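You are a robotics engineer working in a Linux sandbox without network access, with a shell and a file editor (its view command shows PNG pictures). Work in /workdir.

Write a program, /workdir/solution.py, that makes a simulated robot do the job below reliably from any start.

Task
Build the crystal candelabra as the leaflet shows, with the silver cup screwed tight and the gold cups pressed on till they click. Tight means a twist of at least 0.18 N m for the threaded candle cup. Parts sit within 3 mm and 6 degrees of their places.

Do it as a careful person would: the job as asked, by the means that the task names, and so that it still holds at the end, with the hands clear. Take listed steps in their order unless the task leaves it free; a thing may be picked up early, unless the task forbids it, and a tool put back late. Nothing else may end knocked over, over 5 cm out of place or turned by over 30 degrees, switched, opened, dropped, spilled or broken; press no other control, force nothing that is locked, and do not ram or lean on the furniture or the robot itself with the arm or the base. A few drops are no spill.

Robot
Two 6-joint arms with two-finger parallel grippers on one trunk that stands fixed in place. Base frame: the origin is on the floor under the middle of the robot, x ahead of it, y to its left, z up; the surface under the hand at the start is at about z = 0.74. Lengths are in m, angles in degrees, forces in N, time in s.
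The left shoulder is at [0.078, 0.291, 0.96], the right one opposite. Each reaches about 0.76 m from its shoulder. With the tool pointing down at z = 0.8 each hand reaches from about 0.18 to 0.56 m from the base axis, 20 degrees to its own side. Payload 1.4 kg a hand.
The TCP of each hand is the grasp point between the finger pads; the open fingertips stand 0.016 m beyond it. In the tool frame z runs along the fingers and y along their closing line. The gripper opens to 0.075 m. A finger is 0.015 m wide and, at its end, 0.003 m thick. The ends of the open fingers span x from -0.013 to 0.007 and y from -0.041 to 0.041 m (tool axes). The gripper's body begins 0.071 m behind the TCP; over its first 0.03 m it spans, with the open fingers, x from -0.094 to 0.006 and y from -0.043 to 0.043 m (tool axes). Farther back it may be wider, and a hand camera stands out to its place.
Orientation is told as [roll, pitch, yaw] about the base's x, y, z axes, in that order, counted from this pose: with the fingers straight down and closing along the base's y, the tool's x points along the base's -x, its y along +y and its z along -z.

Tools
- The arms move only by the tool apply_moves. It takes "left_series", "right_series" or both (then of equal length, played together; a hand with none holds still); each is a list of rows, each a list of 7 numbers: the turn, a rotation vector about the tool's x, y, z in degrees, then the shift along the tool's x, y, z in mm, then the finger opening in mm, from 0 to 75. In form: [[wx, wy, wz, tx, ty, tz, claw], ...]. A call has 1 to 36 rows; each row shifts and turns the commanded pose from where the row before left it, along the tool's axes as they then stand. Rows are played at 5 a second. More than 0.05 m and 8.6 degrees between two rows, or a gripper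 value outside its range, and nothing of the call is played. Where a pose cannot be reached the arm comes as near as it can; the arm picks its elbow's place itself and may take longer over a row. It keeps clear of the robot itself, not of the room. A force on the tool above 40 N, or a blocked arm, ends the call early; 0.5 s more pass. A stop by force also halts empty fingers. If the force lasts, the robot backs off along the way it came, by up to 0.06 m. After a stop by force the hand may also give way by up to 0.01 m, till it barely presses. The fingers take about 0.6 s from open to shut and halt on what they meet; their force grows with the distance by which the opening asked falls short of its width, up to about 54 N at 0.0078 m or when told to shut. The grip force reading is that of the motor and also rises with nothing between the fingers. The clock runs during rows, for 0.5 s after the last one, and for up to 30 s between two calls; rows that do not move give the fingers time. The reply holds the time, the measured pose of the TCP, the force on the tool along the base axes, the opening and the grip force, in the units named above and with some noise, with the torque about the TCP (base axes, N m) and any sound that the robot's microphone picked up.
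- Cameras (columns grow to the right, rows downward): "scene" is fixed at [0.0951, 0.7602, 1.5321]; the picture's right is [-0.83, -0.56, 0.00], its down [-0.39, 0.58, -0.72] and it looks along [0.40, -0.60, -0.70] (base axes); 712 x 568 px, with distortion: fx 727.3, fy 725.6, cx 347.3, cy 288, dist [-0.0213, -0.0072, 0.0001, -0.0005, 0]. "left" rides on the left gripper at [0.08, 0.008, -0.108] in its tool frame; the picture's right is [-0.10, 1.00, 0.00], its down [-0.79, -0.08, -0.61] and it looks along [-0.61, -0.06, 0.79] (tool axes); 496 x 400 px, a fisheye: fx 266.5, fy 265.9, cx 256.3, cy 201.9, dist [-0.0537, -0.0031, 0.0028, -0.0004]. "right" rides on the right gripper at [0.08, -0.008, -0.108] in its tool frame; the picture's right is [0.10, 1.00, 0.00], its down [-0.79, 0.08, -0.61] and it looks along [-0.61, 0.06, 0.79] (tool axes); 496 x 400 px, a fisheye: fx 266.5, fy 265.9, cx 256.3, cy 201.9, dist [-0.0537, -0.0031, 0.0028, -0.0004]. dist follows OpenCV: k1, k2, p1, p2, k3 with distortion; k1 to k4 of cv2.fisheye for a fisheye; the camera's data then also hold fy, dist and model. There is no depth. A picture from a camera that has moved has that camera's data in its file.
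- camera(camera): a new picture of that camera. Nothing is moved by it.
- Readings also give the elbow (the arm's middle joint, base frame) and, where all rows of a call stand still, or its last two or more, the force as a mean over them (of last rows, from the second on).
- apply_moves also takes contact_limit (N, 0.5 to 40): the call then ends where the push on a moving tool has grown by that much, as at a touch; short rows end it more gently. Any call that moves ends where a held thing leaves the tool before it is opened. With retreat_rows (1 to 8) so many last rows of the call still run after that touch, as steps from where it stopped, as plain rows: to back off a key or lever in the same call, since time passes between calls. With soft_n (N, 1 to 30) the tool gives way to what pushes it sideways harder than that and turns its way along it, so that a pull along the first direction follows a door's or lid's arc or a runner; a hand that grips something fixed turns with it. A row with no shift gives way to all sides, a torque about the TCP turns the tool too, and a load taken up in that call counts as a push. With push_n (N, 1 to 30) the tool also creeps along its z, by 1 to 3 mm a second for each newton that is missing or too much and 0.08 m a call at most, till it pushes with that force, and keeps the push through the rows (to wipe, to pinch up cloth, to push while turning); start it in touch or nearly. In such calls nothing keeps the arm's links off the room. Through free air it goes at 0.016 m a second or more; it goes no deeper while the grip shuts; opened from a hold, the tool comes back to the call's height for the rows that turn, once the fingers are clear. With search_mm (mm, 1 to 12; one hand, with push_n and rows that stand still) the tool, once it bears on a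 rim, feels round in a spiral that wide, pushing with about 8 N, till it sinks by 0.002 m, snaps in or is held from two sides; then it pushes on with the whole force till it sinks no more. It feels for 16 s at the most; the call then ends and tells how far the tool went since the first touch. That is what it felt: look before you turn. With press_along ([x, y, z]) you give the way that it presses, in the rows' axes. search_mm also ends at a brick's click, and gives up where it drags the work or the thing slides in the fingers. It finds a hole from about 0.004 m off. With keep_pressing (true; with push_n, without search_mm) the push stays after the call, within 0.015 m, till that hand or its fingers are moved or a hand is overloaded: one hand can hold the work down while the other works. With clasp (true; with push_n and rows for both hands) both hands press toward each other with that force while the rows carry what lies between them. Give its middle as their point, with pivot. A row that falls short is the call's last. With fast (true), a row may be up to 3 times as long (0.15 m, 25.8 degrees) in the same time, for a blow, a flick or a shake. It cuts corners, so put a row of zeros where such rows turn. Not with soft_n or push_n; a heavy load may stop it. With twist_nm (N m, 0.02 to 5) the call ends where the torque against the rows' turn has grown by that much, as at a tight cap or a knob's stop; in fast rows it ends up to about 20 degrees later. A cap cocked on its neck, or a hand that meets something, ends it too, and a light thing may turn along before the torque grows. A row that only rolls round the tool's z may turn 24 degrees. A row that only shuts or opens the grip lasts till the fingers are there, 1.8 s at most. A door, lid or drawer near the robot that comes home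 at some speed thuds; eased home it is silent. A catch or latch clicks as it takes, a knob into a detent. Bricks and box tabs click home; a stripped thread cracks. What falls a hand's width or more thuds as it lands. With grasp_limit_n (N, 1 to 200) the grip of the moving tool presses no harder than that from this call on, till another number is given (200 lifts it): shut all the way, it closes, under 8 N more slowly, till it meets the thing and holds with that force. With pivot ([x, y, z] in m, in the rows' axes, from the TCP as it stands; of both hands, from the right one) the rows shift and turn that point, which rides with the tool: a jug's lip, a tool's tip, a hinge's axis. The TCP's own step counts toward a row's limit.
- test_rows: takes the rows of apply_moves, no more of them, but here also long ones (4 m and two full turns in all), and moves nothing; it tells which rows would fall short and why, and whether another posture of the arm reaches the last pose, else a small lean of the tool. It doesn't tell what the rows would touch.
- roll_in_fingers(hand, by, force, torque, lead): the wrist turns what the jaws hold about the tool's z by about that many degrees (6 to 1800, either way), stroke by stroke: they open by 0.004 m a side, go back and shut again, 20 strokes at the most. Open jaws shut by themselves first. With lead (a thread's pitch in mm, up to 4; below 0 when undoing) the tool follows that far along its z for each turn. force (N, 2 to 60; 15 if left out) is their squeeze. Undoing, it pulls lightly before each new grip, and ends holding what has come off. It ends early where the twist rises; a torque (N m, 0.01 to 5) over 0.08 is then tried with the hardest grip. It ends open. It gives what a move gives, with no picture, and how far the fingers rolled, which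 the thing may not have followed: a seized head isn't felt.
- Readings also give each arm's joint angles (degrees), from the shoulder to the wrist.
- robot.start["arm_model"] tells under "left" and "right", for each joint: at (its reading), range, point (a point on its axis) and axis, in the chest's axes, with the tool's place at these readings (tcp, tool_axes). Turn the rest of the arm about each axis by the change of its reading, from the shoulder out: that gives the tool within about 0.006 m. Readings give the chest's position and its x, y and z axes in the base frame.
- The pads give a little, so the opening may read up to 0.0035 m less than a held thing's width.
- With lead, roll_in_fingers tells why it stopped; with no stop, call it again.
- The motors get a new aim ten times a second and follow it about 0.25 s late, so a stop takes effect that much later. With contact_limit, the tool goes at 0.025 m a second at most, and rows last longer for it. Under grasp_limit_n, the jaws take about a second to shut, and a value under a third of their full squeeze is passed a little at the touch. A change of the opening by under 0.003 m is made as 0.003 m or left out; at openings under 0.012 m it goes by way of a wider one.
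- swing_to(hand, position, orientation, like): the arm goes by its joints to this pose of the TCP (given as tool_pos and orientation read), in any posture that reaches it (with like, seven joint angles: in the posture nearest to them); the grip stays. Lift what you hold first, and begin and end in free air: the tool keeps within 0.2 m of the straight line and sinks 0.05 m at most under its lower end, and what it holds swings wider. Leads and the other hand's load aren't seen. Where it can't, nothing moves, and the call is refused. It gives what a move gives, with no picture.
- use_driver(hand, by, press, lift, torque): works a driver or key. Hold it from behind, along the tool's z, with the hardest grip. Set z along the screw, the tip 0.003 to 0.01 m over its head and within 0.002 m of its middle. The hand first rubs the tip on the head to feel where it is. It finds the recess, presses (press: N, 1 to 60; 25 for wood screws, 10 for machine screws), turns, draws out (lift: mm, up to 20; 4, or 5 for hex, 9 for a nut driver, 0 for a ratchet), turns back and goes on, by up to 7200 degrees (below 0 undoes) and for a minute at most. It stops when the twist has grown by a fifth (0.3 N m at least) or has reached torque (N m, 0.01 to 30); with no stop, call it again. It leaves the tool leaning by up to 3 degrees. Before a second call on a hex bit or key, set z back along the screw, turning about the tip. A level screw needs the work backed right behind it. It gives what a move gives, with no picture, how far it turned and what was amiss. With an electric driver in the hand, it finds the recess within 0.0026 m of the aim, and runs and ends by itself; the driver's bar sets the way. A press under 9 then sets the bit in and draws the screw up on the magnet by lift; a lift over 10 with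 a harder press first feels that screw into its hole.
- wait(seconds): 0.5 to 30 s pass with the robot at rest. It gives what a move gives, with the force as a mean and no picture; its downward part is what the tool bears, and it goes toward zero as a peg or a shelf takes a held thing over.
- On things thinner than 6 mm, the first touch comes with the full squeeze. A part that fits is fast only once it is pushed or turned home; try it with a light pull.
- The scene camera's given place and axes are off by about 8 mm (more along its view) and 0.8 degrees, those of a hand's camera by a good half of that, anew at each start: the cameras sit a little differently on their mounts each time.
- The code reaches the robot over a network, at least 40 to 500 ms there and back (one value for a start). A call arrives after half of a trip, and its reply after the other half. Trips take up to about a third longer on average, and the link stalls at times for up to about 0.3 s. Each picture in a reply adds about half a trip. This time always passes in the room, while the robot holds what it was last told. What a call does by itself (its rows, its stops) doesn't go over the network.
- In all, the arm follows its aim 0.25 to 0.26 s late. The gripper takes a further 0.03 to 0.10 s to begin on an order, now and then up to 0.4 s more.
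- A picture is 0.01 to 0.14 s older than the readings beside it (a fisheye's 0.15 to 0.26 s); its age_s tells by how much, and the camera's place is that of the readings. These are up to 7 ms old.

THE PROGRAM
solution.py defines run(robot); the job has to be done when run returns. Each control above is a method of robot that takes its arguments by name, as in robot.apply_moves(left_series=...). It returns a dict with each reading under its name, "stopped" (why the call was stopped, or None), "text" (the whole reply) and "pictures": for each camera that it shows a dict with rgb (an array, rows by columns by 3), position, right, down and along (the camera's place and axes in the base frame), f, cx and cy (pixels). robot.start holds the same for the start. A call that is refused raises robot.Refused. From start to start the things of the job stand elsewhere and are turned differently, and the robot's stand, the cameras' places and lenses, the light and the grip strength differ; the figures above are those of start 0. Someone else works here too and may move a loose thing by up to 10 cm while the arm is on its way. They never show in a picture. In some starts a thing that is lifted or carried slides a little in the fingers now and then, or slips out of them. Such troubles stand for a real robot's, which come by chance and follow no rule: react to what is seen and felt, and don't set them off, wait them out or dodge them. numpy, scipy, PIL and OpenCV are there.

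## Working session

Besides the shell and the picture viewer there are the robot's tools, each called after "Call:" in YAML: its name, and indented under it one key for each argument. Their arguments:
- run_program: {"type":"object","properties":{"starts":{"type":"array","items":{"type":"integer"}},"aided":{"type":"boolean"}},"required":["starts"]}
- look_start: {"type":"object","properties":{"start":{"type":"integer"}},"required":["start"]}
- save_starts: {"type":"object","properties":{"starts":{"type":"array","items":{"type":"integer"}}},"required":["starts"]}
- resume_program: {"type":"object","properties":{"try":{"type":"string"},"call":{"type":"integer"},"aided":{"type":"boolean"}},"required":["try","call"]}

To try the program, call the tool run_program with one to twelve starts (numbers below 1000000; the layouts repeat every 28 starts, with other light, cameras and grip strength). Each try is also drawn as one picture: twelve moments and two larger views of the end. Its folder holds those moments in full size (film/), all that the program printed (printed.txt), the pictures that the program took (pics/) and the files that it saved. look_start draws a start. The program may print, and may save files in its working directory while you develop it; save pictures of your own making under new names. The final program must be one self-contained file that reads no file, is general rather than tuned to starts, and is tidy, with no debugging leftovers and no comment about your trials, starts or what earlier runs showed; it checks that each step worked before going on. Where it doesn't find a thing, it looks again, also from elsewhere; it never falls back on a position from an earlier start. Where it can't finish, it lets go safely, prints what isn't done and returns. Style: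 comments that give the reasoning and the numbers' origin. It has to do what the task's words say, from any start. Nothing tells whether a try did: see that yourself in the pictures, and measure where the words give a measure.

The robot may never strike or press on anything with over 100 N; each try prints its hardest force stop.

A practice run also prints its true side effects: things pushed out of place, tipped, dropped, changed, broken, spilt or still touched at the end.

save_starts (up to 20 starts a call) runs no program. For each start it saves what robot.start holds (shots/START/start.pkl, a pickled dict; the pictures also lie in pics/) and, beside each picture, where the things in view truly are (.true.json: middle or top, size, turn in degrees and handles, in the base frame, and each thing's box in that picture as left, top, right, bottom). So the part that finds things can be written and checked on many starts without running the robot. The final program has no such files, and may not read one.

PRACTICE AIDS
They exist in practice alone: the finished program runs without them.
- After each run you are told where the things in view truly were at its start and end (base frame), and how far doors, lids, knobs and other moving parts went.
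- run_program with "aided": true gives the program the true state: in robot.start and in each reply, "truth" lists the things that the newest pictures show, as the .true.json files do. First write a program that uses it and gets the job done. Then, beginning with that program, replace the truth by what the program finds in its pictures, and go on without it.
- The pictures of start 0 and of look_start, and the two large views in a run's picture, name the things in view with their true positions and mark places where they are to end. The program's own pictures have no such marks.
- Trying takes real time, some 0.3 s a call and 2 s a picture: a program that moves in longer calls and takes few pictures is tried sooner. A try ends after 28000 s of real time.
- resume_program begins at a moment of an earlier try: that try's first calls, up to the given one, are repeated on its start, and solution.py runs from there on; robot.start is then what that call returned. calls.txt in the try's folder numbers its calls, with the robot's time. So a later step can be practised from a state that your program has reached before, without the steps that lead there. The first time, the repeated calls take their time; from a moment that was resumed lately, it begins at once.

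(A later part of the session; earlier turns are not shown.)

```bash
cd /workdir; cat src/60_rig.py src/62_survey.py
```

```text
# ======================================================================================
# The robot with what it knows of the table
# ======================================================================================

TALL = (FOOT, CANDLE_BLOCK)  # what an arm could run into if it had been moved


class Part(Body):
    """A thing of the kit."""

    def __init__(self, shape, pose=None, host=None):
        super().__init__(shape, pose)
        self.host, self.built = host, False  # the thing that bears it, and whether it is in its final place
        self.place, self.fast = None, False  # where that is on the host, and whether it is pressed or screwed on
        self.score, self.misses = 0.35, 0  # how well its edges showed when it was found, and how often it was missed
        self.home = None  # the pose and the host that it had before it was taken or missed
        self.riders = []  # while it is lost: what it bears, and where

    def __str__(self):
        return self.shape.name

    def veil(self):
        """Dots as high as a tall thing stands, over all the places that it may have been moved to (by up to 0.1 m)."""
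        top = max((place @ part.shape.hull)[:, 2].max() for part, place in self.riders + [(self, Pose(np.eye(3), 0 * UP))])
        dots = grid(*[np.arange(-0.3, 0.3, 0.015)] * 2, [0]).reshape(-1, 3)
        return dots[norm(dots) < 0.13 + 0.1 * bool(self.riders)] + np.r_[self.pose.p[:2], TABLE + top]


class Rig:
    """The two arms, the things whose places are known, and those that are lost."""

    def __init__(self, robot):
        self.robot, self.reading = robot, robot.start
        self.arms = {hand: Arm(self, hand) for hand in HANDS}
        self.parts, self.lost, self.clutter, self.heard = [], [], np.zeros((0, 3)), ""
        self.at_rest = False
        self.random = np.random.default_rng(0)  # one stream for all searches, so that a second try differs from the first

    def call(self, control, **arguments):
        try:
            self.reading = getattr(self.robot, control)(**arguments)
        except self.robot.Refused as refusal:
            raise Trouble(f"a move was refused ({refusal})") from refusal
        self.heard, self.at_rest = self.heard + str(self.reading.get("heard", "")), control == "wait"
        return self.reading["stopped"]

    def check_hands(self):
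        """Carry the held parts along with the hands; fingers that have shut have lost theirs."""
        for arm in self.arms.values():
            if part := arm.held:
                part.pose = arm.tool @ arm.in_hand
                if arm.gap < 3 * MM:
                    arm.held = None
                    self.lose(part)
                    raise Slip(f"the {part} slipped out of the {arm.hand} hand")

    def rest(self):
        """A picture is up to 0.26 s older than the readings that place it, and an arm still creeps when its call ends."""
        if not self.at_rest:
            self.call("wait", seconds=0.5)
            self.check_hands()

    def picture(self, arm):
        self.rest()
        data = self.robot.camera(camera=arm.hand)["pictures"][arm.hand]
        return Picture(data, arm.model, arm.gap, arm.other.bodies(), arm.load)

    def others(self, *parts):
        return [part for part in self.parts if part not in parts]

    def family(self, part):
        """The part with all that sits on it."""
        return [part] + [member for child in self.parts if child.host is part for member in self.family(child)]

    def lose(self, part):
        family = self.family(part)
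        part.riders = [(rider, part.pose.inv() @ rider.pose) for rider in family[1:]]
        self.parts, self.lost = self.others(*family), self.lost + [part]

    def regain(self, part, pose, host=None):
        part.pose, part.host = pose, host
        for rider, place in part.riders:
            rider.pose = pose @ place
        self.parts += [part] + [rider for rider, _ in part.riders]
        self.lost.remove(part)
        self.clutter = self.clutter[part.distance(self.clutter) > 15 * MM]

    def obstacles(self, arm=None, but=(), more=()):
        """What stands on the table and, for a given arm, the other arm too."""
        bodies = self.others(*but, *[a.held for a in self.arms.values()]) + list(more)
        if arm:
            bodies += arm.other.bodies() + [part for part in [arm.other.held] if part and part not in but]
        return Obstacles([self.clutter] + self.veils() + [body.dots() for body in bodies])

    def veils(self):
        return [part.veil() for part in self.lost if part.pose and part.shape in TALL]

    def park(self, arm):
        side = SIDE[arm.hand]
        rest = arm.joints(Pose(attitude(10 * DEG * side, 25 * DEG), [0.33, 0.38 * side, 1.03]))
        if np.abs(arm.q - rest).max() > 3 * DEG:
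            arm.follow(arm.route(rest, self.obstacles(arm)))

    def make_way(self, arm, postures):
        """The other arm steps aside if it is in the way of these postures."""
        near = Obstacles([body.dots() for body in arm.other.bodies()])
        if not arm.other.held and min(near.gap(body, 0.03).min() for body in arm.bodies(postures, cargo=arm.cargo)) < 0.02:
            self.park(arm.other)

    def travel(self, arm, q):
        if np.isfinite(q).all():
            self.make_way(arm, joint_line(arm.q, q, 0.03))
        arm.follow(arm.route(q, self.obstacles(arm)))

    def face(self, arm, spot, merit, far, hiding=(), spots=None, keep_off=(), count=10000):
        """Take an arm to where its camera sees a spot from some distance; `merit` rates the directions toward the camera."""
        random = self.random
        out = unit(random.normal(size=(count, 3)))
        out[:, 2] = np.abs(out[:, 2]) * 1.15 - 0.15
        out, distance = unit(out), random.uniform(*far, count)
        # The spot is to lie in the half of the picture that the fingers leave free.
        tilt = about(0, random.uniform(8, 26, count) * DEG) @ about(1, random.uniform(-35, 35, count) * DEG)
        down = unit(np.cross(out, random.normal(size=(count, 3))))
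        R = np.stack([np.cross(down, -out), down, -out], -1) @ tilt.swapaxes(1, 2)
        q = arm.joints(Pose(R, spot + out * distance[:, None]) @ arm.model.mount.inv())
        cost = strain(arm, q) - merit(out) + 6 * distance + 0.5 * np.nan_to_num(norm((q - arm.q) * JOINT_LEVERS))
        order = np.argsort(cost)[:np.isfinite(cost).sum()]
        obstacles, spots, failed = self.obstacles(arm, more=keep_off), np.array([spot] if spots is None else spots), []
        for some in (order[first:first + 25] for first in range(0, len(order), 25)):
            for k in some[arm.clearance(q[some], obstacles, cargo=arm.cargo) > 22 * MM]:
                new = len(failed) < 4 and all(norm((q[k] - other) * JOINT_LEVERS) > 0.15 for other in failed)
                if new and hidden(spots, spot + out[k] * distance[k], hiding).mean() < 0.3:
                    try:
                        return self.travel(arm, q[k])
                    except NoWay:
                        failed.append(q[k])
        if count > 10000:
            raise Trouble(f"the {arm.hand} camera has no view of the work")
        return self.face(arm, spot, merit, (far[0], 1.4 * far[1]), hiding, spots, keep_off, 60000)


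# ======================================================================================
# Taking stock of the table, and looking again for what is missed
# ======================================================================================

# Postures of the left arm (degrees; the right one mirrors them) from which its camera covers its half
# of the table. They were picked to tell as much as can be about the arm's errors, with the hand above
# z = 0.95 (the rod ends at 0.91) and short of the leaflet.
SURVEY = np.array([(-9, -10, 25, 68, 3, -22), (-34, 19, -6, 78, 33, -92), (-30, 33, -30, 72, 14, -106),
                   (8, 49, -48, 67, -1, -110), (-25, 5, 16, 79, -25, -101), (-40, 5, 25, 10, 15, -60),
                   (29, 28, -20, 77, 3, -39), (-4, 22, -10, 78, 0, -26), (-19, 18, -7, 62, 3, 20),
                   (-27, 30, -25, 77, -1, 37), (-45, 12, 5, 30, -5, 10), (-7, 17, 4, 78, 24, 65), (2, 27, -20, 78, 0, 60),
                   (-29, 51, -52, 48, -2, 110), (1, 42, -38, 56, -1, 110),
                   (33, 28, -22, 70, -23, 89), (37, 7, 10, 65, -36, 77), (41, -33, 41, 59, -23, 46),
                   (30, -15, 45, 10, -45, 50)]) * DEG
# What lies on the table, large things first; the tilts (degrees) in which each is laid out, and those in which it
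# can also come to rest after a fall. They follow from the sections.
LARGE = {FOOT: 1, CROSS_ARM: 1, EMPTY_BLOCK: 1, CANDLE_BLOCK: 1}
SMALL = {SMALL_BALL: 1, LARGE_BALL: 2, DISH: 3, DROP: 4, RING: 1, GOLD_CUP: 2, SILVER_CUP: 1}
LAID_OUT = {shape: (0,) for shape in COLOURS} | {DROP: (84.5,), GOLD_CUP: (90,), SILVER_CUP: (90, 74), CANDLE: (90,)}
FALLEN = {DISH: (180,), SMALL_BALL: (81, 47), LARGE_BALL: (75, 43), RING: (90,), GOLD_CUP: (67, 0, 180), SILVER_CUP: (0, 180),
          CANDLE: (0,)}
RESTS = {shape: tilts + FALLEN.get(shape, ()) for shape, tilts in LAID_OUT.items()}
# A find's merit is the score of its fit (less if under 300 pixels of edge show), with some credit for its colours.
# The right thing gets 0.2 to 0.8, a wrong one seldom over 0.15; a likely find is only accepted from close by.
SURE, LIKELY = 0.22, 0.14
LOOKALIKE = {RING: GOLD_CUP, GOLD_CUP: RING}  # alike in colour and width; only the better fit tells them apart


def overlap(a, b):
    return norm(a.middle - b.middle) < 10 * MM or b.distance(a.dots()).min() < -2.5 * MM


def likeliest(doubts):
    return [spot for _, spot in sorted(doubts, key=lambda doubt: -doubt[0])[:3]]


class Surveyor(Rig):
    """Finds things."""

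    def __init__(self, robot):
        super().__init__(robot)
        self.barred = False  # the cells of a chart that lie under wide things other than the kit's

    def look_round(self):
        """Pictures of the whole table."""
        pictures = []
        for arm in self.arms.values():
            self.park(arm.other)
            arm.claw = 75 * MM
            for posture in SURVEY * np.where([1, 0, 0, 0, 1, 1], SIDE[arm.hand], 1):
                if not self.parts or arm.has_room(posture, self.obstacles(arm), 20 * MM):
                    self.travel(arm, posture)
                    pictures.append(self.picture(arm))
        self.park(arm)
        return pictures

    def look_at(self, spot):
        """Steep pictures of a spot on the table from three sides."""
        arm, pictures = self.arms["left" if spot[1] > 0 else "right"], []
        self.park(arm.other)
        for heading in np.array([-60, 180, 60]) * DEG:
            wish = unit(UP + 0.45 * flat(heading))
            self.face(arm, spot * [1, 1, 0] + UP * TABLE, lambda out: 12 * out @ wish, (0.21, 0.45))
            pictures.append(self.picture(arm))
        return pictures

    def confirm(self, part, pictures, edge=70):
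        """Fit a resting part again where it was: True if it is there, False if not, None if too few pixels of edge show."""
        family = self.family(part)
        others, close = self.others(*family), min(norm(picture.camera.p - part.middle) for picture in pictures) < 0.35
        # A part that has been missed before and found again may just show badly from where the hand looks.
        least = max(0.45 * min(part.score, 0.45) * 0.75**part.misses, 0.11)
        guess = on_table(family, 3 * MM, 4 * DEG)
        search(guess, pictures, others, 800, 1.5)
        fit([guess], pictures, others)
        there = bool(guess.score > least) if guess.seen > edge * len(pictures) else None
        guess.set(guess.state * bool(there and close))
        return there

    def miss(self, part):
        part.home, part.misses = (part.pose, part.host), part.misses + 1
        self.lose(part)

    def mind_tall(self, pictures):
        """Miss the tall things that these pictures show to be gone; returns them."""
        gone = [part for part in self.parts if part.shape in TALL and not part.built and self.confirm(part, pictures, 200) is False]
        for part in gone:
            self.miss(part)
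        return gone

    def find(self, chart, rests, rise=0.0):
        """Put lost things where the chart shows them; `rests` maps the shapes to their tilts. Returns the spots in doubt.

        All shapes compete for each spot, the best fit first. What is then still missing gets a second
        round on the rest of the chart.
        """
        finds, tried, doubts = [], set(), []
        for _ in range(2):
            wanted = collections.Counter(part.shape for part in self.lost)
            for shape in [shape for shape in rests if wanted[shape] or wanted[LOOKALIKE.get(shape)]]:
                seeds = [(*seed, tilt) for tilt in rests[shape] for seed in chart.seeds(shape, tilt, wanted[shape] + 4)]
                for strength, poses, tilt in seeds:
                    key = (shape, tilt, *np.round(poses[0] @ shape.middle, 2))
                    if key not in tried and strength > 0.5 * max(seed[0] for seed in seeds):
                        guess = try_poses(shape, poses, chart.pictures, self.parts, rise)
                        merit = guess.score * min(guess.seen / 300, 1) + 0.3 * (min(strength, 0.8) - 0.6)
                        finds.append((merit, guess.score, guess.bodies[0]))
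                        tried.add(key)
            taken, doubts = list(self.parts), []
            for merit, score, body in sorted(finds, key=lambda find: -find[0]):
                if any(overlap(body, other) for other in taken):
                    continue
                taken.append(body)
                close = all(norm(picture.camera.p - body.middle) < 0.34 for picture in chart.pictures)
                for part in [part for part in self.lost if part.shape is body.shape][:1]:
                    if merit > (LIKELY if close else SURE):
                        part.score = score
                        self.regain(part, body.pose)
                        chart.erase(body)
                    else:
                        doubts.append((merit, body.middle))
        return doubts

    def seek(self, pictures):
        """Look for all that is lost in these pictures, however it may lie; returns the spots in doubt."""
        chart = Chart(pictures, self.parts, self.barred)
        for part in self.parts:
            chart.erase(part, 3 * MM)
        return likeliest(self.find(chart, RESTS))

    def look_near(self, spot):
        """See what has changed round a spot."""
        pictures = self.look_at(spot)
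        for part in [part for part in self.parts if not part.host and norm((part.middle - spot)[:2]) < 0.12]:
            if self.confirm(part, pictures) is False:
                self.miss(part)
        self.seek(pictures)
        for part in [part for part in self.lost if part.home and norm((part.home[0].p - spot)[:2]) < 0.15]:
            last = part.pose
            self.regain(part, *part.home)
            if not (there := self.confirm(part, pictures)):
                self.lose(part)
                part.pose, part.home = last, part.home if there is None else None
        for part in [part for part in self.parts if part.host and not part.built and norm((part.middle - spot)[:2]) < 0.12]:
            if self.confirm(part, pictures) is False:
                self.miss(part)

    def restock(self, spots, thorough=True):
        """Find what is lost: round these spots, then all over the table, then where a small part may hide."""
        for spot in spots:
            if self.lost:
                self.look_near(spot)
        if self.lost and thorough:
            self.restock(self.seek(self.look_round()) + self.nooks(), False)

    def nooks(self):
        return [part.pose @ (end * part.shape.hull.max(0) * [1.2, 0, 0])
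                for part in self.parts if part.shape in (EMPTY_BLOCK, CANDLE_BLOCK, FOOT) for end in (1, -1)]

    def level(self, pictures):
        """Turn and lift the arms' frame so that the things found stand on a level table at its stated height."""
        parts = [part for part in self.parts if not part.host]
        if not parts:
            raise Trouble("nothing of the kit is to be seen")
        places, heights = np.array([part.middle for part in parts]), np.array([height(part) for part in parts])
        middle = places.mean(0)
        slopes = np.c_[places[:, 1] - middle[1], middle[0] - places[:, 0], np.ones(len(parts))]
        *tilt, lift = np.linalg.solve(slopes.T @ slopes + np.diag([0.003, 0.003, 0]), -slopes.T @ heights)
        move = Pose(np.eye(3), np.zeros(3)).turned(turn(np.r_[tilt, 0]), middle).shifted(UP * lift)
        for arm in self.arms.values():
            base = move @ arm.model.base
            arm.model.set(np.r_[arm.model.errors[:18], rotvec(base.R), base.p - arm.model.stated.p])
        for picture in pictures:
            picture.camera, picture.tool = move @ picture.camera, move @ picture.tool
            picture.others = [Body(body.shape, move @ body.pose) for body in picture.others]
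        for part in self.parts:
            part.pose = part.pose.shifted(move @ part.middle - part.middle)

    def take_stock(self, pictures):
        """Find the kit, and what else is in the way; returns the spots in doubt."""
        self.lost = [Part(shape) for shape, count in {**LARGE, **SMALL}.items() for _ in range(count)]
        block = next(part for part in self.lost if part.shape is CANDLE_BLOCK)
        block.riders = [(Part(CANDLE, host=block), Pose(np.eye(3), hole * MM)) for hole in CANDLE_HOLES]
        doubts = []
        for shapes, rise in ((LARGE, 4 * MM), (SMALL, 1.5 * MM)):
            doubts += self.find(Chart(pictures, self.parts), {shape: LAID_OUT[shape] for shape in shapes}, rise)
            self.level(pictures)
        for part in self.parts:
            part.pose = part.pose.shifted(UP * (CANDLE_HOLES[0, 2] * MM * bool(part.host) - height(part)))
            guess, others = on_table([part], 1.5 * MM, 2 * DEG), self.others(part)
            fit([guess], best_views(part, pictures, others, 8), others)
            part.score = guess.score
        chart = Chart(pictures, self.parts)
        for part in self.parts:
            chart.erase(part)
        self.clutter, self.barred = chart.clutter(), chart.wide()
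        return likeliest(doubts)

    def survey(self):
        """Calibrate both arms on pictures of the whole table, and find the kit in them."""
        # Until the table has been seen, anything may stand on it as high as the rod, or as the leaflet at the back.
        across = np.arange(-0.75, 0.75, 0.015)
        self.clutter = np.r_[grid(np.arange(0.2, 0.71, 0.015), across, [0.915]).reshape(-1, 3),
                             grid([0.70], across, np.arange(0.93, 1.1, 0.015)).reshape(-1, 3)]
        pictures, calibration = self.look_round(), Calibration({hand: arm.model for hand, arm in self.arms.items()})
        for picture in pictures:
            calibration.add(picture)
        calibration.solve()
        doubts = self.take_stock(pictures)
        moved = [part.middle for part in self.mind_tall(pictures[-8:])]  # the chart goes by the majority of the pictures
        self.restock(moved + doubts + self.nooks(), bool(self.veils()))
```

```bash
cd /workdir; cat src/64_handle.py src/70_build.py
```

```text
# ======================================================================================
# Taking parts, passing them from hand to hand and setting them down
# ======================================================================================

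SQUEEZE = {FOOT: 60, CROSS_ARM: 60}  # N; 20 holds any of the light parts
SPARE_SPOTS = grid(np.arange(0.28, 0.58, 0.02), np.arange(-0.56, 0.57, 0.02), [0.0]).reshape(-1, 3)


def spun(angles):
    return Pose(about(2, angles), np.zeros(3))


def meetings(giver, tool, width, puts):
    """Ways for the other hand to take over a part that is held at `tool` (in the part's frame): cost, grip, tool pose."""
    hand, found = Obstacles([body.dots() for body in gripper(giver.hand, tool, width + 2 * MM)]), []
    for put in puts[:24]:
        tools = spun(SPINS[::18] if put.part.shape is CROSS_ARM else SPINS) @ put.grip.tool
        path = Pose.stack([tools[k].shifted(-tools.axis[k] * back * MM) for k in range(len(tools.p)) for back in (0, 8, 18, 32)])
        gaps = [hand.gap(body, 20 * MM).reshape(-1, 4).min(1) for body in gripper(giver.other.hand, path, put.grip.width + 12 * MM)]
        costs = put.cost + 1.5 * crowding(np.minimum(np.minimum(*gaps[:2]), np.minimum(*gaps[2:]) - 10 * MM), 3 * MM)
        found += [(cost, put.grip, tools[k]) for k, cost in enumerate(costs) if np.isfinite(cost)]
    return sorted(found, key=lambda meeting: meeting[0])


class Handler(Surveyor):
    """Moves parts about."""

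    def __init__(self, robot):
        super().__init__(robot)
        self.ghost = []  # the candelabra as it is going to stand

    def take(self, reach):
        """Pick a part up, looking on the way whether it is still there and where just."""
        arm, part, planned = reach.arm, reach.part, reach.part.pose
        gripped = reach.tool @ reach.grip.spot

        def tool(offset):
            return reach.tool.shifted(part.pose @ planned.local(gripped) - gripped + UP * reach.lift + offset)

        arm.claw, lookout = reach.opening, reach.way + UP * 60 * MM
        for offset in [lookout, reach.way][not arm.has_room(arm.joints(tool(lookout)), self.obstacles(), 8 * MM):]:
            self.travel(arm, arm.joints(tool(offset)))
            pictures = [self.picture(arm)]
            if self.mind_tall(pictures):
                raise Trouble("something tall has been moved")
            if self.confirm(part, pictures) is False:
                self.miss(part.host or part)
                raise Trouble(f"the {part} is no longer where it was")
        if norm(part.middle - planned @ part.shape.middle) > 7 * MM or norm(part.pose.minus(planned)[:3]) > 9 * DEG:
            raise Trouble(f"the {part} does not lie quite as was thought")
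        arm.settle(tool(reach.way / 2), 2 * MM, 1)
        arm.glide(tool(0))
        arm.settle(tool(0), 1.2 * MM)
        for share in np.linspace(0, 1, 1 + math.ceil(reach.lift / (1.5 * MM)))[1:]:
            arm.claw = reach.opening + (reach.grip.width - reach.opening) * share
            arm.glide(tool(-UP * reach.lift * share))
        part.home = part.pose, part.host
        if not self.close_on(arm, part, reach.grip):
            self.lose(part)
            raise Trouble(f"the fingers shut to {arm.gap / MM:.1f} mm on the {part}")
        part.host = None
        up = arm.tool.shifted(UP * 30 * MM)
        arm.glide(up if arm.model.slack(arm.joints(up)) > 0 else arm.tool.shifted(reach.way), load=arm.weight())

    def close_on(self, arm, part, grip):
        """Shut the fingers; True if they hold the part as was meant."""
        arm.set_claw(0, grasp_limit_n=SQUEEZE.get(part.shape, 20))
        if not (-4 * MM < arm.gap - grip.width < 2.5 * MM if grip.square else arm.gap > 4 * MM):
            return False
        held = arm.tool.inv() @ part.pose
        if arm.gap < grip.width + 10 * MM:
            # The pads square the part up and centre it.
            y, place = np.eye(3)[1], held @ grip.place
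            across = held.R @ grip.tool.R[:, 1] if part.shape is CROSS_ARM else unit(y - held.axis * held.axis[1])
            if part.shape is CROSS_ARM:
                place = min([held @ (grip.place * [s, s, 1]) for s in (1, -1)], key=norm)
            held = held.turned(swing(across * np.sign(across[1]), y), place).shifted(-y * place[1])
        arm.held, arm.in_hand, arm.grip, arm.width = part, held, grip, arm.gap
        self.check_hands()
        return True

    def held_guess(self, arm, loose=1.0):
        """The part in the fingers can slide between the pads and swivel about the closing line."""
        sizes = np.r_[1 * DEG, 2 * DEG * loose, 1 * DEG, 1.5 * MM * loose, 0.7 * MM, 1.5 * MM * loose]
        return Guess([arm.held], np.kron(np.eye(2), arm.tool.R) * sizes, arm.tool @ arm.grip.spot)

    def see_held(self, arm, pictures):
        """Find how the part sits in the fingers; if it does not show where it should, it may have slid far."""
        part, others, both = arm.held, self.others(arm.held), len(pictures) > 1
        # The hand's own camera (the first picture) tells little about how far off the part is. So the other
        # one counts double, and is tried at several distances.
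        sight, pictures = unit(part.middle - (arm.tool @ arm.model.mount).p), pictures + pictures[1:]

        def attempt(farther, loose, count):
            part.pose = (arm.tool @ arm.in_hand).shifted(sight * farther * MM)
            search(self.held_guess(arm, loose), pictures, others, count)
            guess = self.held_guess(arm)
            fit([guess], pictures, others, play=2 if both else 0.3)
            return (guess.score - 0.13 - 0.015 * loose) * guess.seen, guess.score, part.pose

        finds = [attempt(farther, 1.5, 800) for farther in (0, 4, -4, 8)] if both else [attempt(0, 1, 600)]
        if max(score for _, score, _ in finds) < (0.4 if both else 0.25):
            finds.append(attempt(0, 4, 4000))
        _, _, part.pose = max(finds, key=lambda find: find[0])
        arm.in_hand = arm.tool.inv() @ part.pose

    def let_go(self, arm):
        """Let what is under the part take its weight, and open the fingers."""
        if norm(arm.load[:3]) > 1:
            arm.glide(arm.tool, load=arm.weight(0))
        arm.held = None
        arm.set_claw(min(arm.gap + 12 * MM, 75 * MM))

    def back_off(self, arm, far=35 * MM):
        """Draw the open hand out along whichever line leaves most room."""
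        tool, obstacles = arm.tool, self.obstacles(arm)
        ways = ways_out(tool) * far
        q = arm.joints(tool.shifted(ways[:, None] * np.array([0.2, 0.45, 0.7, 1])[:, None]))
        reach, room = (arm.model.slack(q) > 0).all(1), np.full(len(ways), -1.0)
        room[reach] = np.log(np.maximum(arm.clearance(q[reach].reshape(-1, 6), obstacles), 1e-4) / 1e-4).reshape(-1, 4).sum(1)
        arm.glide(tool.shifted(ways[np.argmax(room)]), load=NO_LOAD)

    def hand_over(self, giver, puts):
        """Pass the held part to the other hand, which takes it with the grip of one of `puts`."""
        taker, part, random = giver.other, giver.held, self.random
        options = meetings(giver, giver.in_hand.inv(), giver.gap, puts)[:60]
        if not options:
            raise Trouble(f"no room for a second hand on the {part}")
        # Try the part in many places and attitudes in front of the chest; low ones are better, should it fall.
        count = 40000
        which, place = random.integers(len(options), size=count), random.uniform([0.3, -0.25, 0.84], [0.52, 0.25, 1.08], (count, 3))
        tools = Pose(attitude((-SIDE[taker.hand] * 50 + random.normal(0, 40, count)) * DEG, random.uniform(0, 120, count) * DEG,
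                              random.uniform(-120, 120, count) * DEG), place)
        qs = (taker.joints(tools), taker.joints(tools.shifted(-tools.axis * 32 * MM)),
              giver.joints(tools @ Pose.stack([tool for _, _, tool in options])[which].inv() @ giver.in_hand.inv()))
        cost = (np.array([cost for cost, _, _ in options])[which] + 2 * strain(taker, qs[0]) + 2 * strain(taker, qs[1])
                + strain(giver, qs[2]) + 4 * place[:, 2] + 0.1 * np.nan_to_num(qs[0][:, 4:] ** 2 + qs[2][:, 4:] ** 2).sum(1)
                + 0.5 * np.nan_to_num(norm((qs[2] - giver.q) * JOINT_LEVERS)))
        for built in self.parts:
            cost += 0.2 * built.built * (norm(place[:, :2] - built.middle[:2]) < 0.09)
        obstacles, order = self.obstacles(), np.argsort(cost)[:min(800, np.isfinite(cost).sum())]
        clear = np.minimum(taker.clearance(qs[1][order], obstacles), giver.clearance(qs[2][order], obstacles, cargo=giver.cargo))
        for k in order[clear > 25 * MM]:
            links = Obstacles([body.dots() for body in giver.bodies(qs[2][k])[4:]])
            if taker.clearance(np.array([qs[0][k], qs[1][k]]), links).min() > 20 * MM:
                break
        else:
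            raise Trouble(f"no place to hand the {part} over")
        _, grip, local = options[which[k]]
        self.travel(giver, qs[2][k])
        taker.claw, tool = grip.width + 12 * MM, part.pose @ local
        self.travel(taker, taker.joints(tool.shifted(-tool.axis * 32 * MM)))
        self.see_held(giver, [self.picture(giver), self.picture(taker)])
        tool = part.pose @ local
        taker.glide(tool.shifted(-tool.axis * 16 * MM))
        taker.glide(tool)
        taker.settle(tool, 1.2 * MM)
        if not self.close_on(taker, part, grip):
            raise Trouble(f"the second hand shut to {taker.gap / MM:.1f} mm on the {part}")
        giver.held = None
        giver.set_claw(giver.gap + 10 * MM)
        self.back_off(giver)
        taker.glide(taker.tool, load=taker.weight())
        self.see_held(taker, [self.picture(taker), self.picture(giver)])

    def carry(self, arm, tool):
        """Bring the held part to a pose just over the table: on a straight line and low if there is room."""
        obstacles = self.obstacles()
        for lift in np.array([0, 35, 60]) * MM:
            corners = [arm.tool, arm.tool.shifted(UP * lift), tool.shifted(UP * (lift + 25 * MM))]
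            q = np.concatenate([arm.line(a, b) for a, b in zip(corners, corners[1:])])
            if arm.has_room(q[len(q) // 10:], obstacles, 8 * MM) and arm.has_room(q, obstacles, 1.5 * MM):
                self.make_way(arm, q)
                for corner in corners[1 + (not lift):]:
                    arm.glide(corner, 20 * MM)
                break
        else:
            self.travel(arm, arm.joints(tool.shifted(UP * 30 * MM)))
        arm.glide(tool, 6 * MM)
        arm.settle(tool, 1.5 * MM, 2)

    def spot_costs(self, arm):
        """How well suited each spare spot is for the held part: in the open, in easy reach, not far to go."""
        bodies = self.others(arm.held) + self.ghost
        dots = thin_out(np.concatenate([self.clutter] + [body.dots() for body in bodies]), 12 * MM)
        # A leaning hand needs the more room beside a thing the taller that is.
        room = (cdist(SPARE_SPOTS[:, :2], dots[:, :2]) - np.minimum(0.6 * (dots[:, 2] - TABLE), 60 * MM)).min(1)
        room -= min(arm.held.shape.radius, 40 * MM)
        shoulder = np.hypot(SPARE_SPOTS[:, 0] - 0.06, np.abs(SPARE_SPOTS[:, 1]) - 0.3)
        return (4 * np.maximum(1 - room / (50 * MM), 0) ** 2 + ((shoulder - 0.38) / 0.12) ** 2
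                + 2 * norm((SPARE_SPOTS - arm.held.middle)[:, :2]))

    def set_down(self, arm, rests=None, site=None, askew=0):
        """Put the held part on the table, at a site or a spare spot, resting in one of the given ways or as it can."""
        part, random, count = arm.held, self.random, 20000
        if rests is None:
            tilts = [tilt + askew for tilt in RESTS[part.shape] if tilt in (0, *LAID_OUT[part.shape])]
            rests = [resting(part.shape, tilt * DEG, 0) @ spun(spin) for tilt in tilts for spin in (SPINS if tilt else [0])]
        spots, cost = (SPARE_SPOTS, self.spot_costs(arm)) if site is None else (np.array([site * [1, 1, 0]]), np.zeros(1))
        which = random.choice(np.argsort(cost)[:150], count)
        poses = Pose(about(2, random.uniform(0, 2 * math.pi, count)), spots[which])
        poses = poses @ Pose.stack(rests)[random.integers(len(rests), size=count)]
        tools, opening = poses @ arm.in_hand.inv(), np.full(count, min(arm.gap + 12 * MM, 75 * MM))
        lift = np.maximum(FLOOR - finger_height(tools, opening), 0.5 * MM)
        cost = cost[which] + (lift / (4 * MM)) ** 2 + 0.5 * np.nan_to_num(norm((arm.joints(tools) - arm.q) * JOINT_LEVERS))
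        obstacles, tools = self.obstacles(), tools.shifted(UP * lift[:, None])
        if site is None:
            some = np.argsort(cost + strain(arm, arm.joints(tools)))[:1500]
            cost[np.setdiff1d(np.arange(count), some)] = np.inf
            cost[some] += crowding(self.obstacles(more=self.ghost).gap(Body(part.shape, poses[some]), 20 * MM) - 11 * MM)
        best = ranked(arm, tools, cost, opening, obstacles, putting=True)
        if not best and site is None and askew < 60:
            return self.set_down(arm, askew=askew + 20)  # it sits awry in the fingers: just an edge is to touch the table
        if not best:
            raise Trouble(f"no room to set the {part} down")
        _, k, _ = best[0]
        self.carry(arm, tools[k])
        self.let_go(arm)
        part.pose = poses[k].shifted((part.middle - poses[k] @ part.shape.middle) * [1, 1, 0])
        self.back_off(arm)
        if site is None:  # it may roll
            part.home = part.pose, None
            self.lose(part)

    def easiest(self, part, obstacles):
        """The cheapest square grip of either hand on a part, if there is one."""
        costs = {grip: grip.cost for grip in grips_of(part.shape)}
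        return cheapest(reach for arm in self.arms.values() for reach in reaches(arm, part, costs, obstacles))

    def fetch(self, part):
        """Move a part that lies awkwardly, or in the way, to a spare spot; False if no hand can get hold of it."""
        obstacles = self.obstacles()
        reach = self.easiest(part, obstacles)
        if part.shape in PINCHES and (not reach or reach.cost > 2.5):
            near = min(self.arms.values(), key=lambda arm: norm(arm.model.base.p - part.middle))
            reach = cheapest([reach, pinch(near, part, obstacles, self.random)])
        if not reach:
            return False
        self.take(reach)
        # It is put down just as it lay, so it does not matter how exactly it sits in the fingers.
        lay = part.pose.shifted(np.r_[-part.middle[:2], (reach.tool.p - reach.arm.tool.p)[2]])
        self.set_down(reach.arm, None if part.home[1] else [lay])
        self.restock([part.middle])
        return True


# ======================================================================================
# The job
# ======================================================================================

# The leaflet's steps: the part, the step whose part bears it, its place on that one and the height at which
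# it first engages (mm). The heights add up from the parts' sizes. The far drop is hung first, so that the
# hand need not reach over the others.
STEPS = [(FOOT, None, (0, 0, 0), 0),
         *[(shape, 0, (0, 0, z), ROD_TOP) for shape, z in ((LARGE_BALL, 26), (RING, 60), (LARGE_BALL, 74), (CROSS_ARM, 108))],
         *[(DROP, 4, eye - (0, 0, 37), 10) for eye in EYES[[3, 0, 1, 2]]],
         (SMALL_BALL, 0, (0, 0, 124), ROD_TOP), (DISH, 0, (0, 0, 154), ROD_TOP),
         *[(DISH, 4, post + (0, 0, 28), 42) for post in POSTS],
         (SILVER_CUP, 0, (0, 0, 163), ROD_TOP), *[(GOLD_CUP, 4, post + (0, 0, 33), 42) for post in POSTS],
         (CANDLE, 13, (0, 0, 19), 41), (CANDLE, 14, (0, 0, 13), 35), (CANDLE, 15, (0, 0, 13), 35)]


# What a step may fail with: besides a Trouble, geometry that has no solution shows as one of the others.
MISHAPS = (Trouble, ValueError, IndexError, cv2.error)


def ghost_at(site):
    """The finished candelabra at a site, step by step."""
    bodies = [Body(FOOT, Pose(about(2, 90 * DEG), site))]
    for shape, host, place, _ in STEPS[1:]:
        bodies.append(Body(shape, bodies[host].pose @ Pose(np.eye(3), np.array(place) * MM)))
    return bodies


class Builder(Fitter):
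    """Works through the leaflet."""

    def __init__(self, robot):
        super().__init__(robot)
        self.build = {}  # for each step that is done, its part

    def loose(self, shape):
        """The parts of a shape that are still to be used; lost ones are looked for once they are needed."""
        for looked in (False, True):
            if parts := [part for part in self.parts if part.shape is shape and not part.built]:
                return parts
            if not looked:
                self.restock([part.middle for part in self.lost if part.pose and part.shape is shape])
        raise Trouble(f"no {shape.name} is to be found")

    def choose_site(self):
        """The site where least is in the way. The silver cup can be screwed on only within 0.4 m of an arm's first axis."""
        sites = grid(np.arange(0.32, 0.45, 0.01), np.arange(-0.14, 0.15, 0.01), [TABLE]).reshape(-1, 3)
        sites = sites[np.hypot(sites[:, 0] - 0.06, np.abs(sites[:, 1]) - 0.3) < 0.395]
        ghost = ghost_at(np.zeros(3))
        base, whole = (cKDTree(np.concatenate([body.dots()[:, :2] for body in bodies])) for bodies in (ghost[:1], ghost))
        # For each kind of thing: what it has to be clear of, from and to which distance (mm) that matters, and how much.
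        needs = {FOOT: (base, 0, 1, 0), LARGE_BALL: (base, 10, 30, 1), RING: (base, 10, 30, 1), CROSS_ARM: (base, 10, 30, 3),
                 EMPTY_BLOCK: (whole, 10, 50, 20), CANDLE_BLOCK: (whole, 10, 110, 20), None: (whole, 10, 50, 20)}
        cost = 4 * np.abs(sites[:, 1])
        for shape, dots in [(part.shape, part.dots()) for part in self.parts if not part.host] + [(None, self.clutter)]:
            tree, near, far, weight = needs.get(shape, (whole, 15, 70, 1))
            offsets = (thin_out(dots * [1, 1, 0], 8 * MM) - sites[:, None])[..., :2]
            gap = tree.query(offsets, distance_upper_bound=far * MM)[0].min(1, initial=1) / MM
            cost += weight * np.clip((far - gap) / (far - near), 0, 1) ** 2
        return sites[np.argmin(cost)]

    def in_the_way(self, part):
        """Whether a part lies where the foot is to stand, or could not be reached once the work has grown."""
        if part.shape not in PINCHES and part.shape is not CROSS_ARM or norm(part.middle - self.ghost[0].middle) > 0.3:
            return False
        if not part.host and self.ghost[0].distance(part.dots()).min() < 10 * MM:
            return True
        last = max(k for k, body in enumerate(self.ghost) if body.shape is part.shape)
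        now, then = (self.easiest(part, self.obstacles(but=self.loose(FOOT), more=more)) for more in ([], self.ghost[:last]))
        return bool(now) and (not then or then.cost > now.cost + 1.5)

    def place_foot(self):
        """Clear a site and stand the foot on it."""
        foot, = self.loose(FOOT)
        self.ghost = self.ghost or ghost_at(self.choose_site())
        site = self.ghost[0].pose.p
        for _ in range(len(STEPS)):
            if parts := [part for part in self.parts if self.in_the_way(part)]:
                self.fetch_one(parts)
            else:
                break
        if norm(foot.pose.p - site) > 8 * MM:
            if not (plan := self.plan([foot], self.ghost[0])):
                raise Trouble("no hand can move the foot")
            arm = plan[1].arm
            self.take(plan[1])
            self.see_held(arm, [self.picture(arm)])
            self.set_down(arm, site=site)
            foot.pose = Pose(np.eye(3), np.r_[foot.pose.p[:2], TABLE])
            if not self.confirm(foot, [self.picture(arm)]) or norm(foot.pose.p - site) > 8 * MM:
                self.miss(foot)
                raise Trouble("the foot does not stand at its site")
        foot.built, self.ghost = True, ghost_at(foot.pose.p)
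        return foot

    def fetch_one(self, parts):
        """Move one of these parts to a spare spot or, if none can be got hold of, one of their neighbours."""
        near = [other for part in parts for other in self.others(*parts) if other.shape in PINCHES and not other.built
                and norm(other.middle - part.middle) < 0.1]
        for part in sorted(parts, key=lambda part: part.misses) + near:
            if self.fetch(part):
                return
        raise Trouble(f"no hand can get hold of the {parts[0]}")

    def pick(self, seat):
        """Get a part for a seat into a hand; returns the arm, and the other hand's ways if that is to take over."""
        for arm in self.arms.values():
            if arm.held:  # from the try before
                if arm.held.shape is seat.shape and arm.grip.square:
                    return arm, None
                self.set_down(arm)
        for _ in range(4):
            if plan := self.plan(parts := self.loose(seat.shape), seat.entered()):
                self.take(plan[1])
                return plan[1].arm, plan[2]
            self.fetch_one(parts)
        raise Trouble(f"no hand can bring the {seat.shape.name} to its place")

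    def install(self, seat):
        """Bring a part to its seat, and return it."""
        arm, puts = self.pick(seat)
        part = arm.held
        self.see_held(arm, [self.picture(arm)])
        if puts or not self.present(arm, seat):
            self.hand_over(arm, puts or ways_to_put(arm.other, seat.entered(), self.obstacles()))
            if not self.present(arm := arm.other, seat):
                raise Trouble(f"the {part} sits awry in the fingers")
        self.heard = ""
        try:
            self.sink(arm, seat, self.enter(arm, seat))
            if part.shape is GOLD_CUP:
                self.press(arm)
            self.let_go(arm)
        except Slip:  # it may well have slid into its place
            self.regain(part, part.pose)
            arm.set_claw(arm.width + 12 * MM)
        part.pose = Pose(swing(part.pose.axis, UP) @ part.pose.R, seat.host.pose @ seat.place)
        self.back_off(arm)
        if not self.sits(part, seat, [self.picture(arm), self.picture(arm.other)]):
            self.lose(part)
            raise Trouble(f"the {part} does not show in its place")
        if part.shape is CROSS_ARM and part.pose.R[1, 0] < 0:
            part.pose = part.pose @ spun(math.pi)  # both ends are alike; the steps count from the left one
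        return part

    def free_hands(self, keep=False):
        """Set down (or keep) the part in hand and let go of anything else, wherever a step was broken off."""
        for arm in sorted(self.arms.values(), key=lambda arm: bool(arm.held)):
            arm.relax()
            if arm.held and not arm.held.built:
                if not keep:
                    self.set_down(arm)
            elif arm.held or not arm.claw:
                arm.held = None
                arm.set_claw(min(max(arm.gap, arm.width or 0) + 12 * MM, 75 * MM))
                self.back_off(arm)

    def recover(self, keep):
        """Lift the hands over whatever may have been moved, free them, and look for what has got lost."""
        for arm in self.arms.values():
            for veil in self.veils():
                under = veil[0, 2] + 25 * MM - TABLE - min(height(body) for body in arm.bodies() + [arm.held] if body)
                if under > 0 and norm(veil - arm.tool.p).min() < 0.15:
                    q = arm.line(arm.tool, arm.tool.shifted(UP * under))
                    arm.glide(forward(arm.model.base, q[max(0, np.argmin(np.r_[arm.model.slack(q) > 0, False]) - 1)]))
        self.free_hands(keep and not self.veils())
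        if not any(arm.held for arm in self.arms.values()):
            self.restock([part.middle for part in self.lost if part.pose], thorough=bool(self.veils()))

    def insist(self, action, *arguments, tries=7):
        """Do something; when it goes wrong, tidy up and begin it again, every other time with the part still in hand."""
        for attempt in range(tries):
            try:
                if attempt:
                    self.recover(keep=bool(self.build) and attempt % 2)
                return action(*arguments)
            except MISHAPS as trouble:
                print(f"Trouble: {trouble}.")
        raise Trouble(f"{tries} tries have failed")

    def seat(self, step):
        shape, host, place, top = STEPS[step]
        return Seat(shape, self.build[host], place, top)

    def do_step(self, step):
        if not step:
            self.build[step] = self.insist(self.place_foot)
            return
        part = self.insist(lambda: self.install(self.seat(step)))
        if part.shape is SILVER_CUP:
            self.insist(self.tighten, part)
        if part.shape is GOLD_CUP and not part.fast:
            self.insist(self.press_again, part, tries=3)
        self.build[step] = part

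    def inspect(self):
        """Look the finished work over; a drop or a candle that has been knocked out since counts as not done."""
        pictures = self.view_build(self.build[4].middle)
        for step, part in list(self.build.items()):
            if part.shape in (DROP, CANDLE) and not self.sits(part, self.seat(step), pictures):
                del self.build[step]
                self.lose(part)

    def assemble(self):
        for _ in range(2):
            for step in range(len(STEPS)):
                if step not in self.build:
                    self.do_step(step)
            self.insist(self.inspect, tries=2)
            if len(self.build) == len(STEPS):
                break

    def withdraw(self):
        self.free_hands()
        for arm in self.arms.values():
            self.park(arm)


def run(robot):
    builder = Builder(robot)
    for stage in (lambda: (builder.survey(), builder.assemble()), builder.withdraw):
        try:
            stage()
        except MISHAPS as trouble:
            print(f"Giving up: {trouble}.")
    undone = collections.Counter(shape.name for step, (shape, *_) in enumerate(STEPS) if step not in builder.build)
    print("Not done: " + ", ".join(f"{count} x {name}" for name, count in undone.items()) if undone else "The candelabra is built.")
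```

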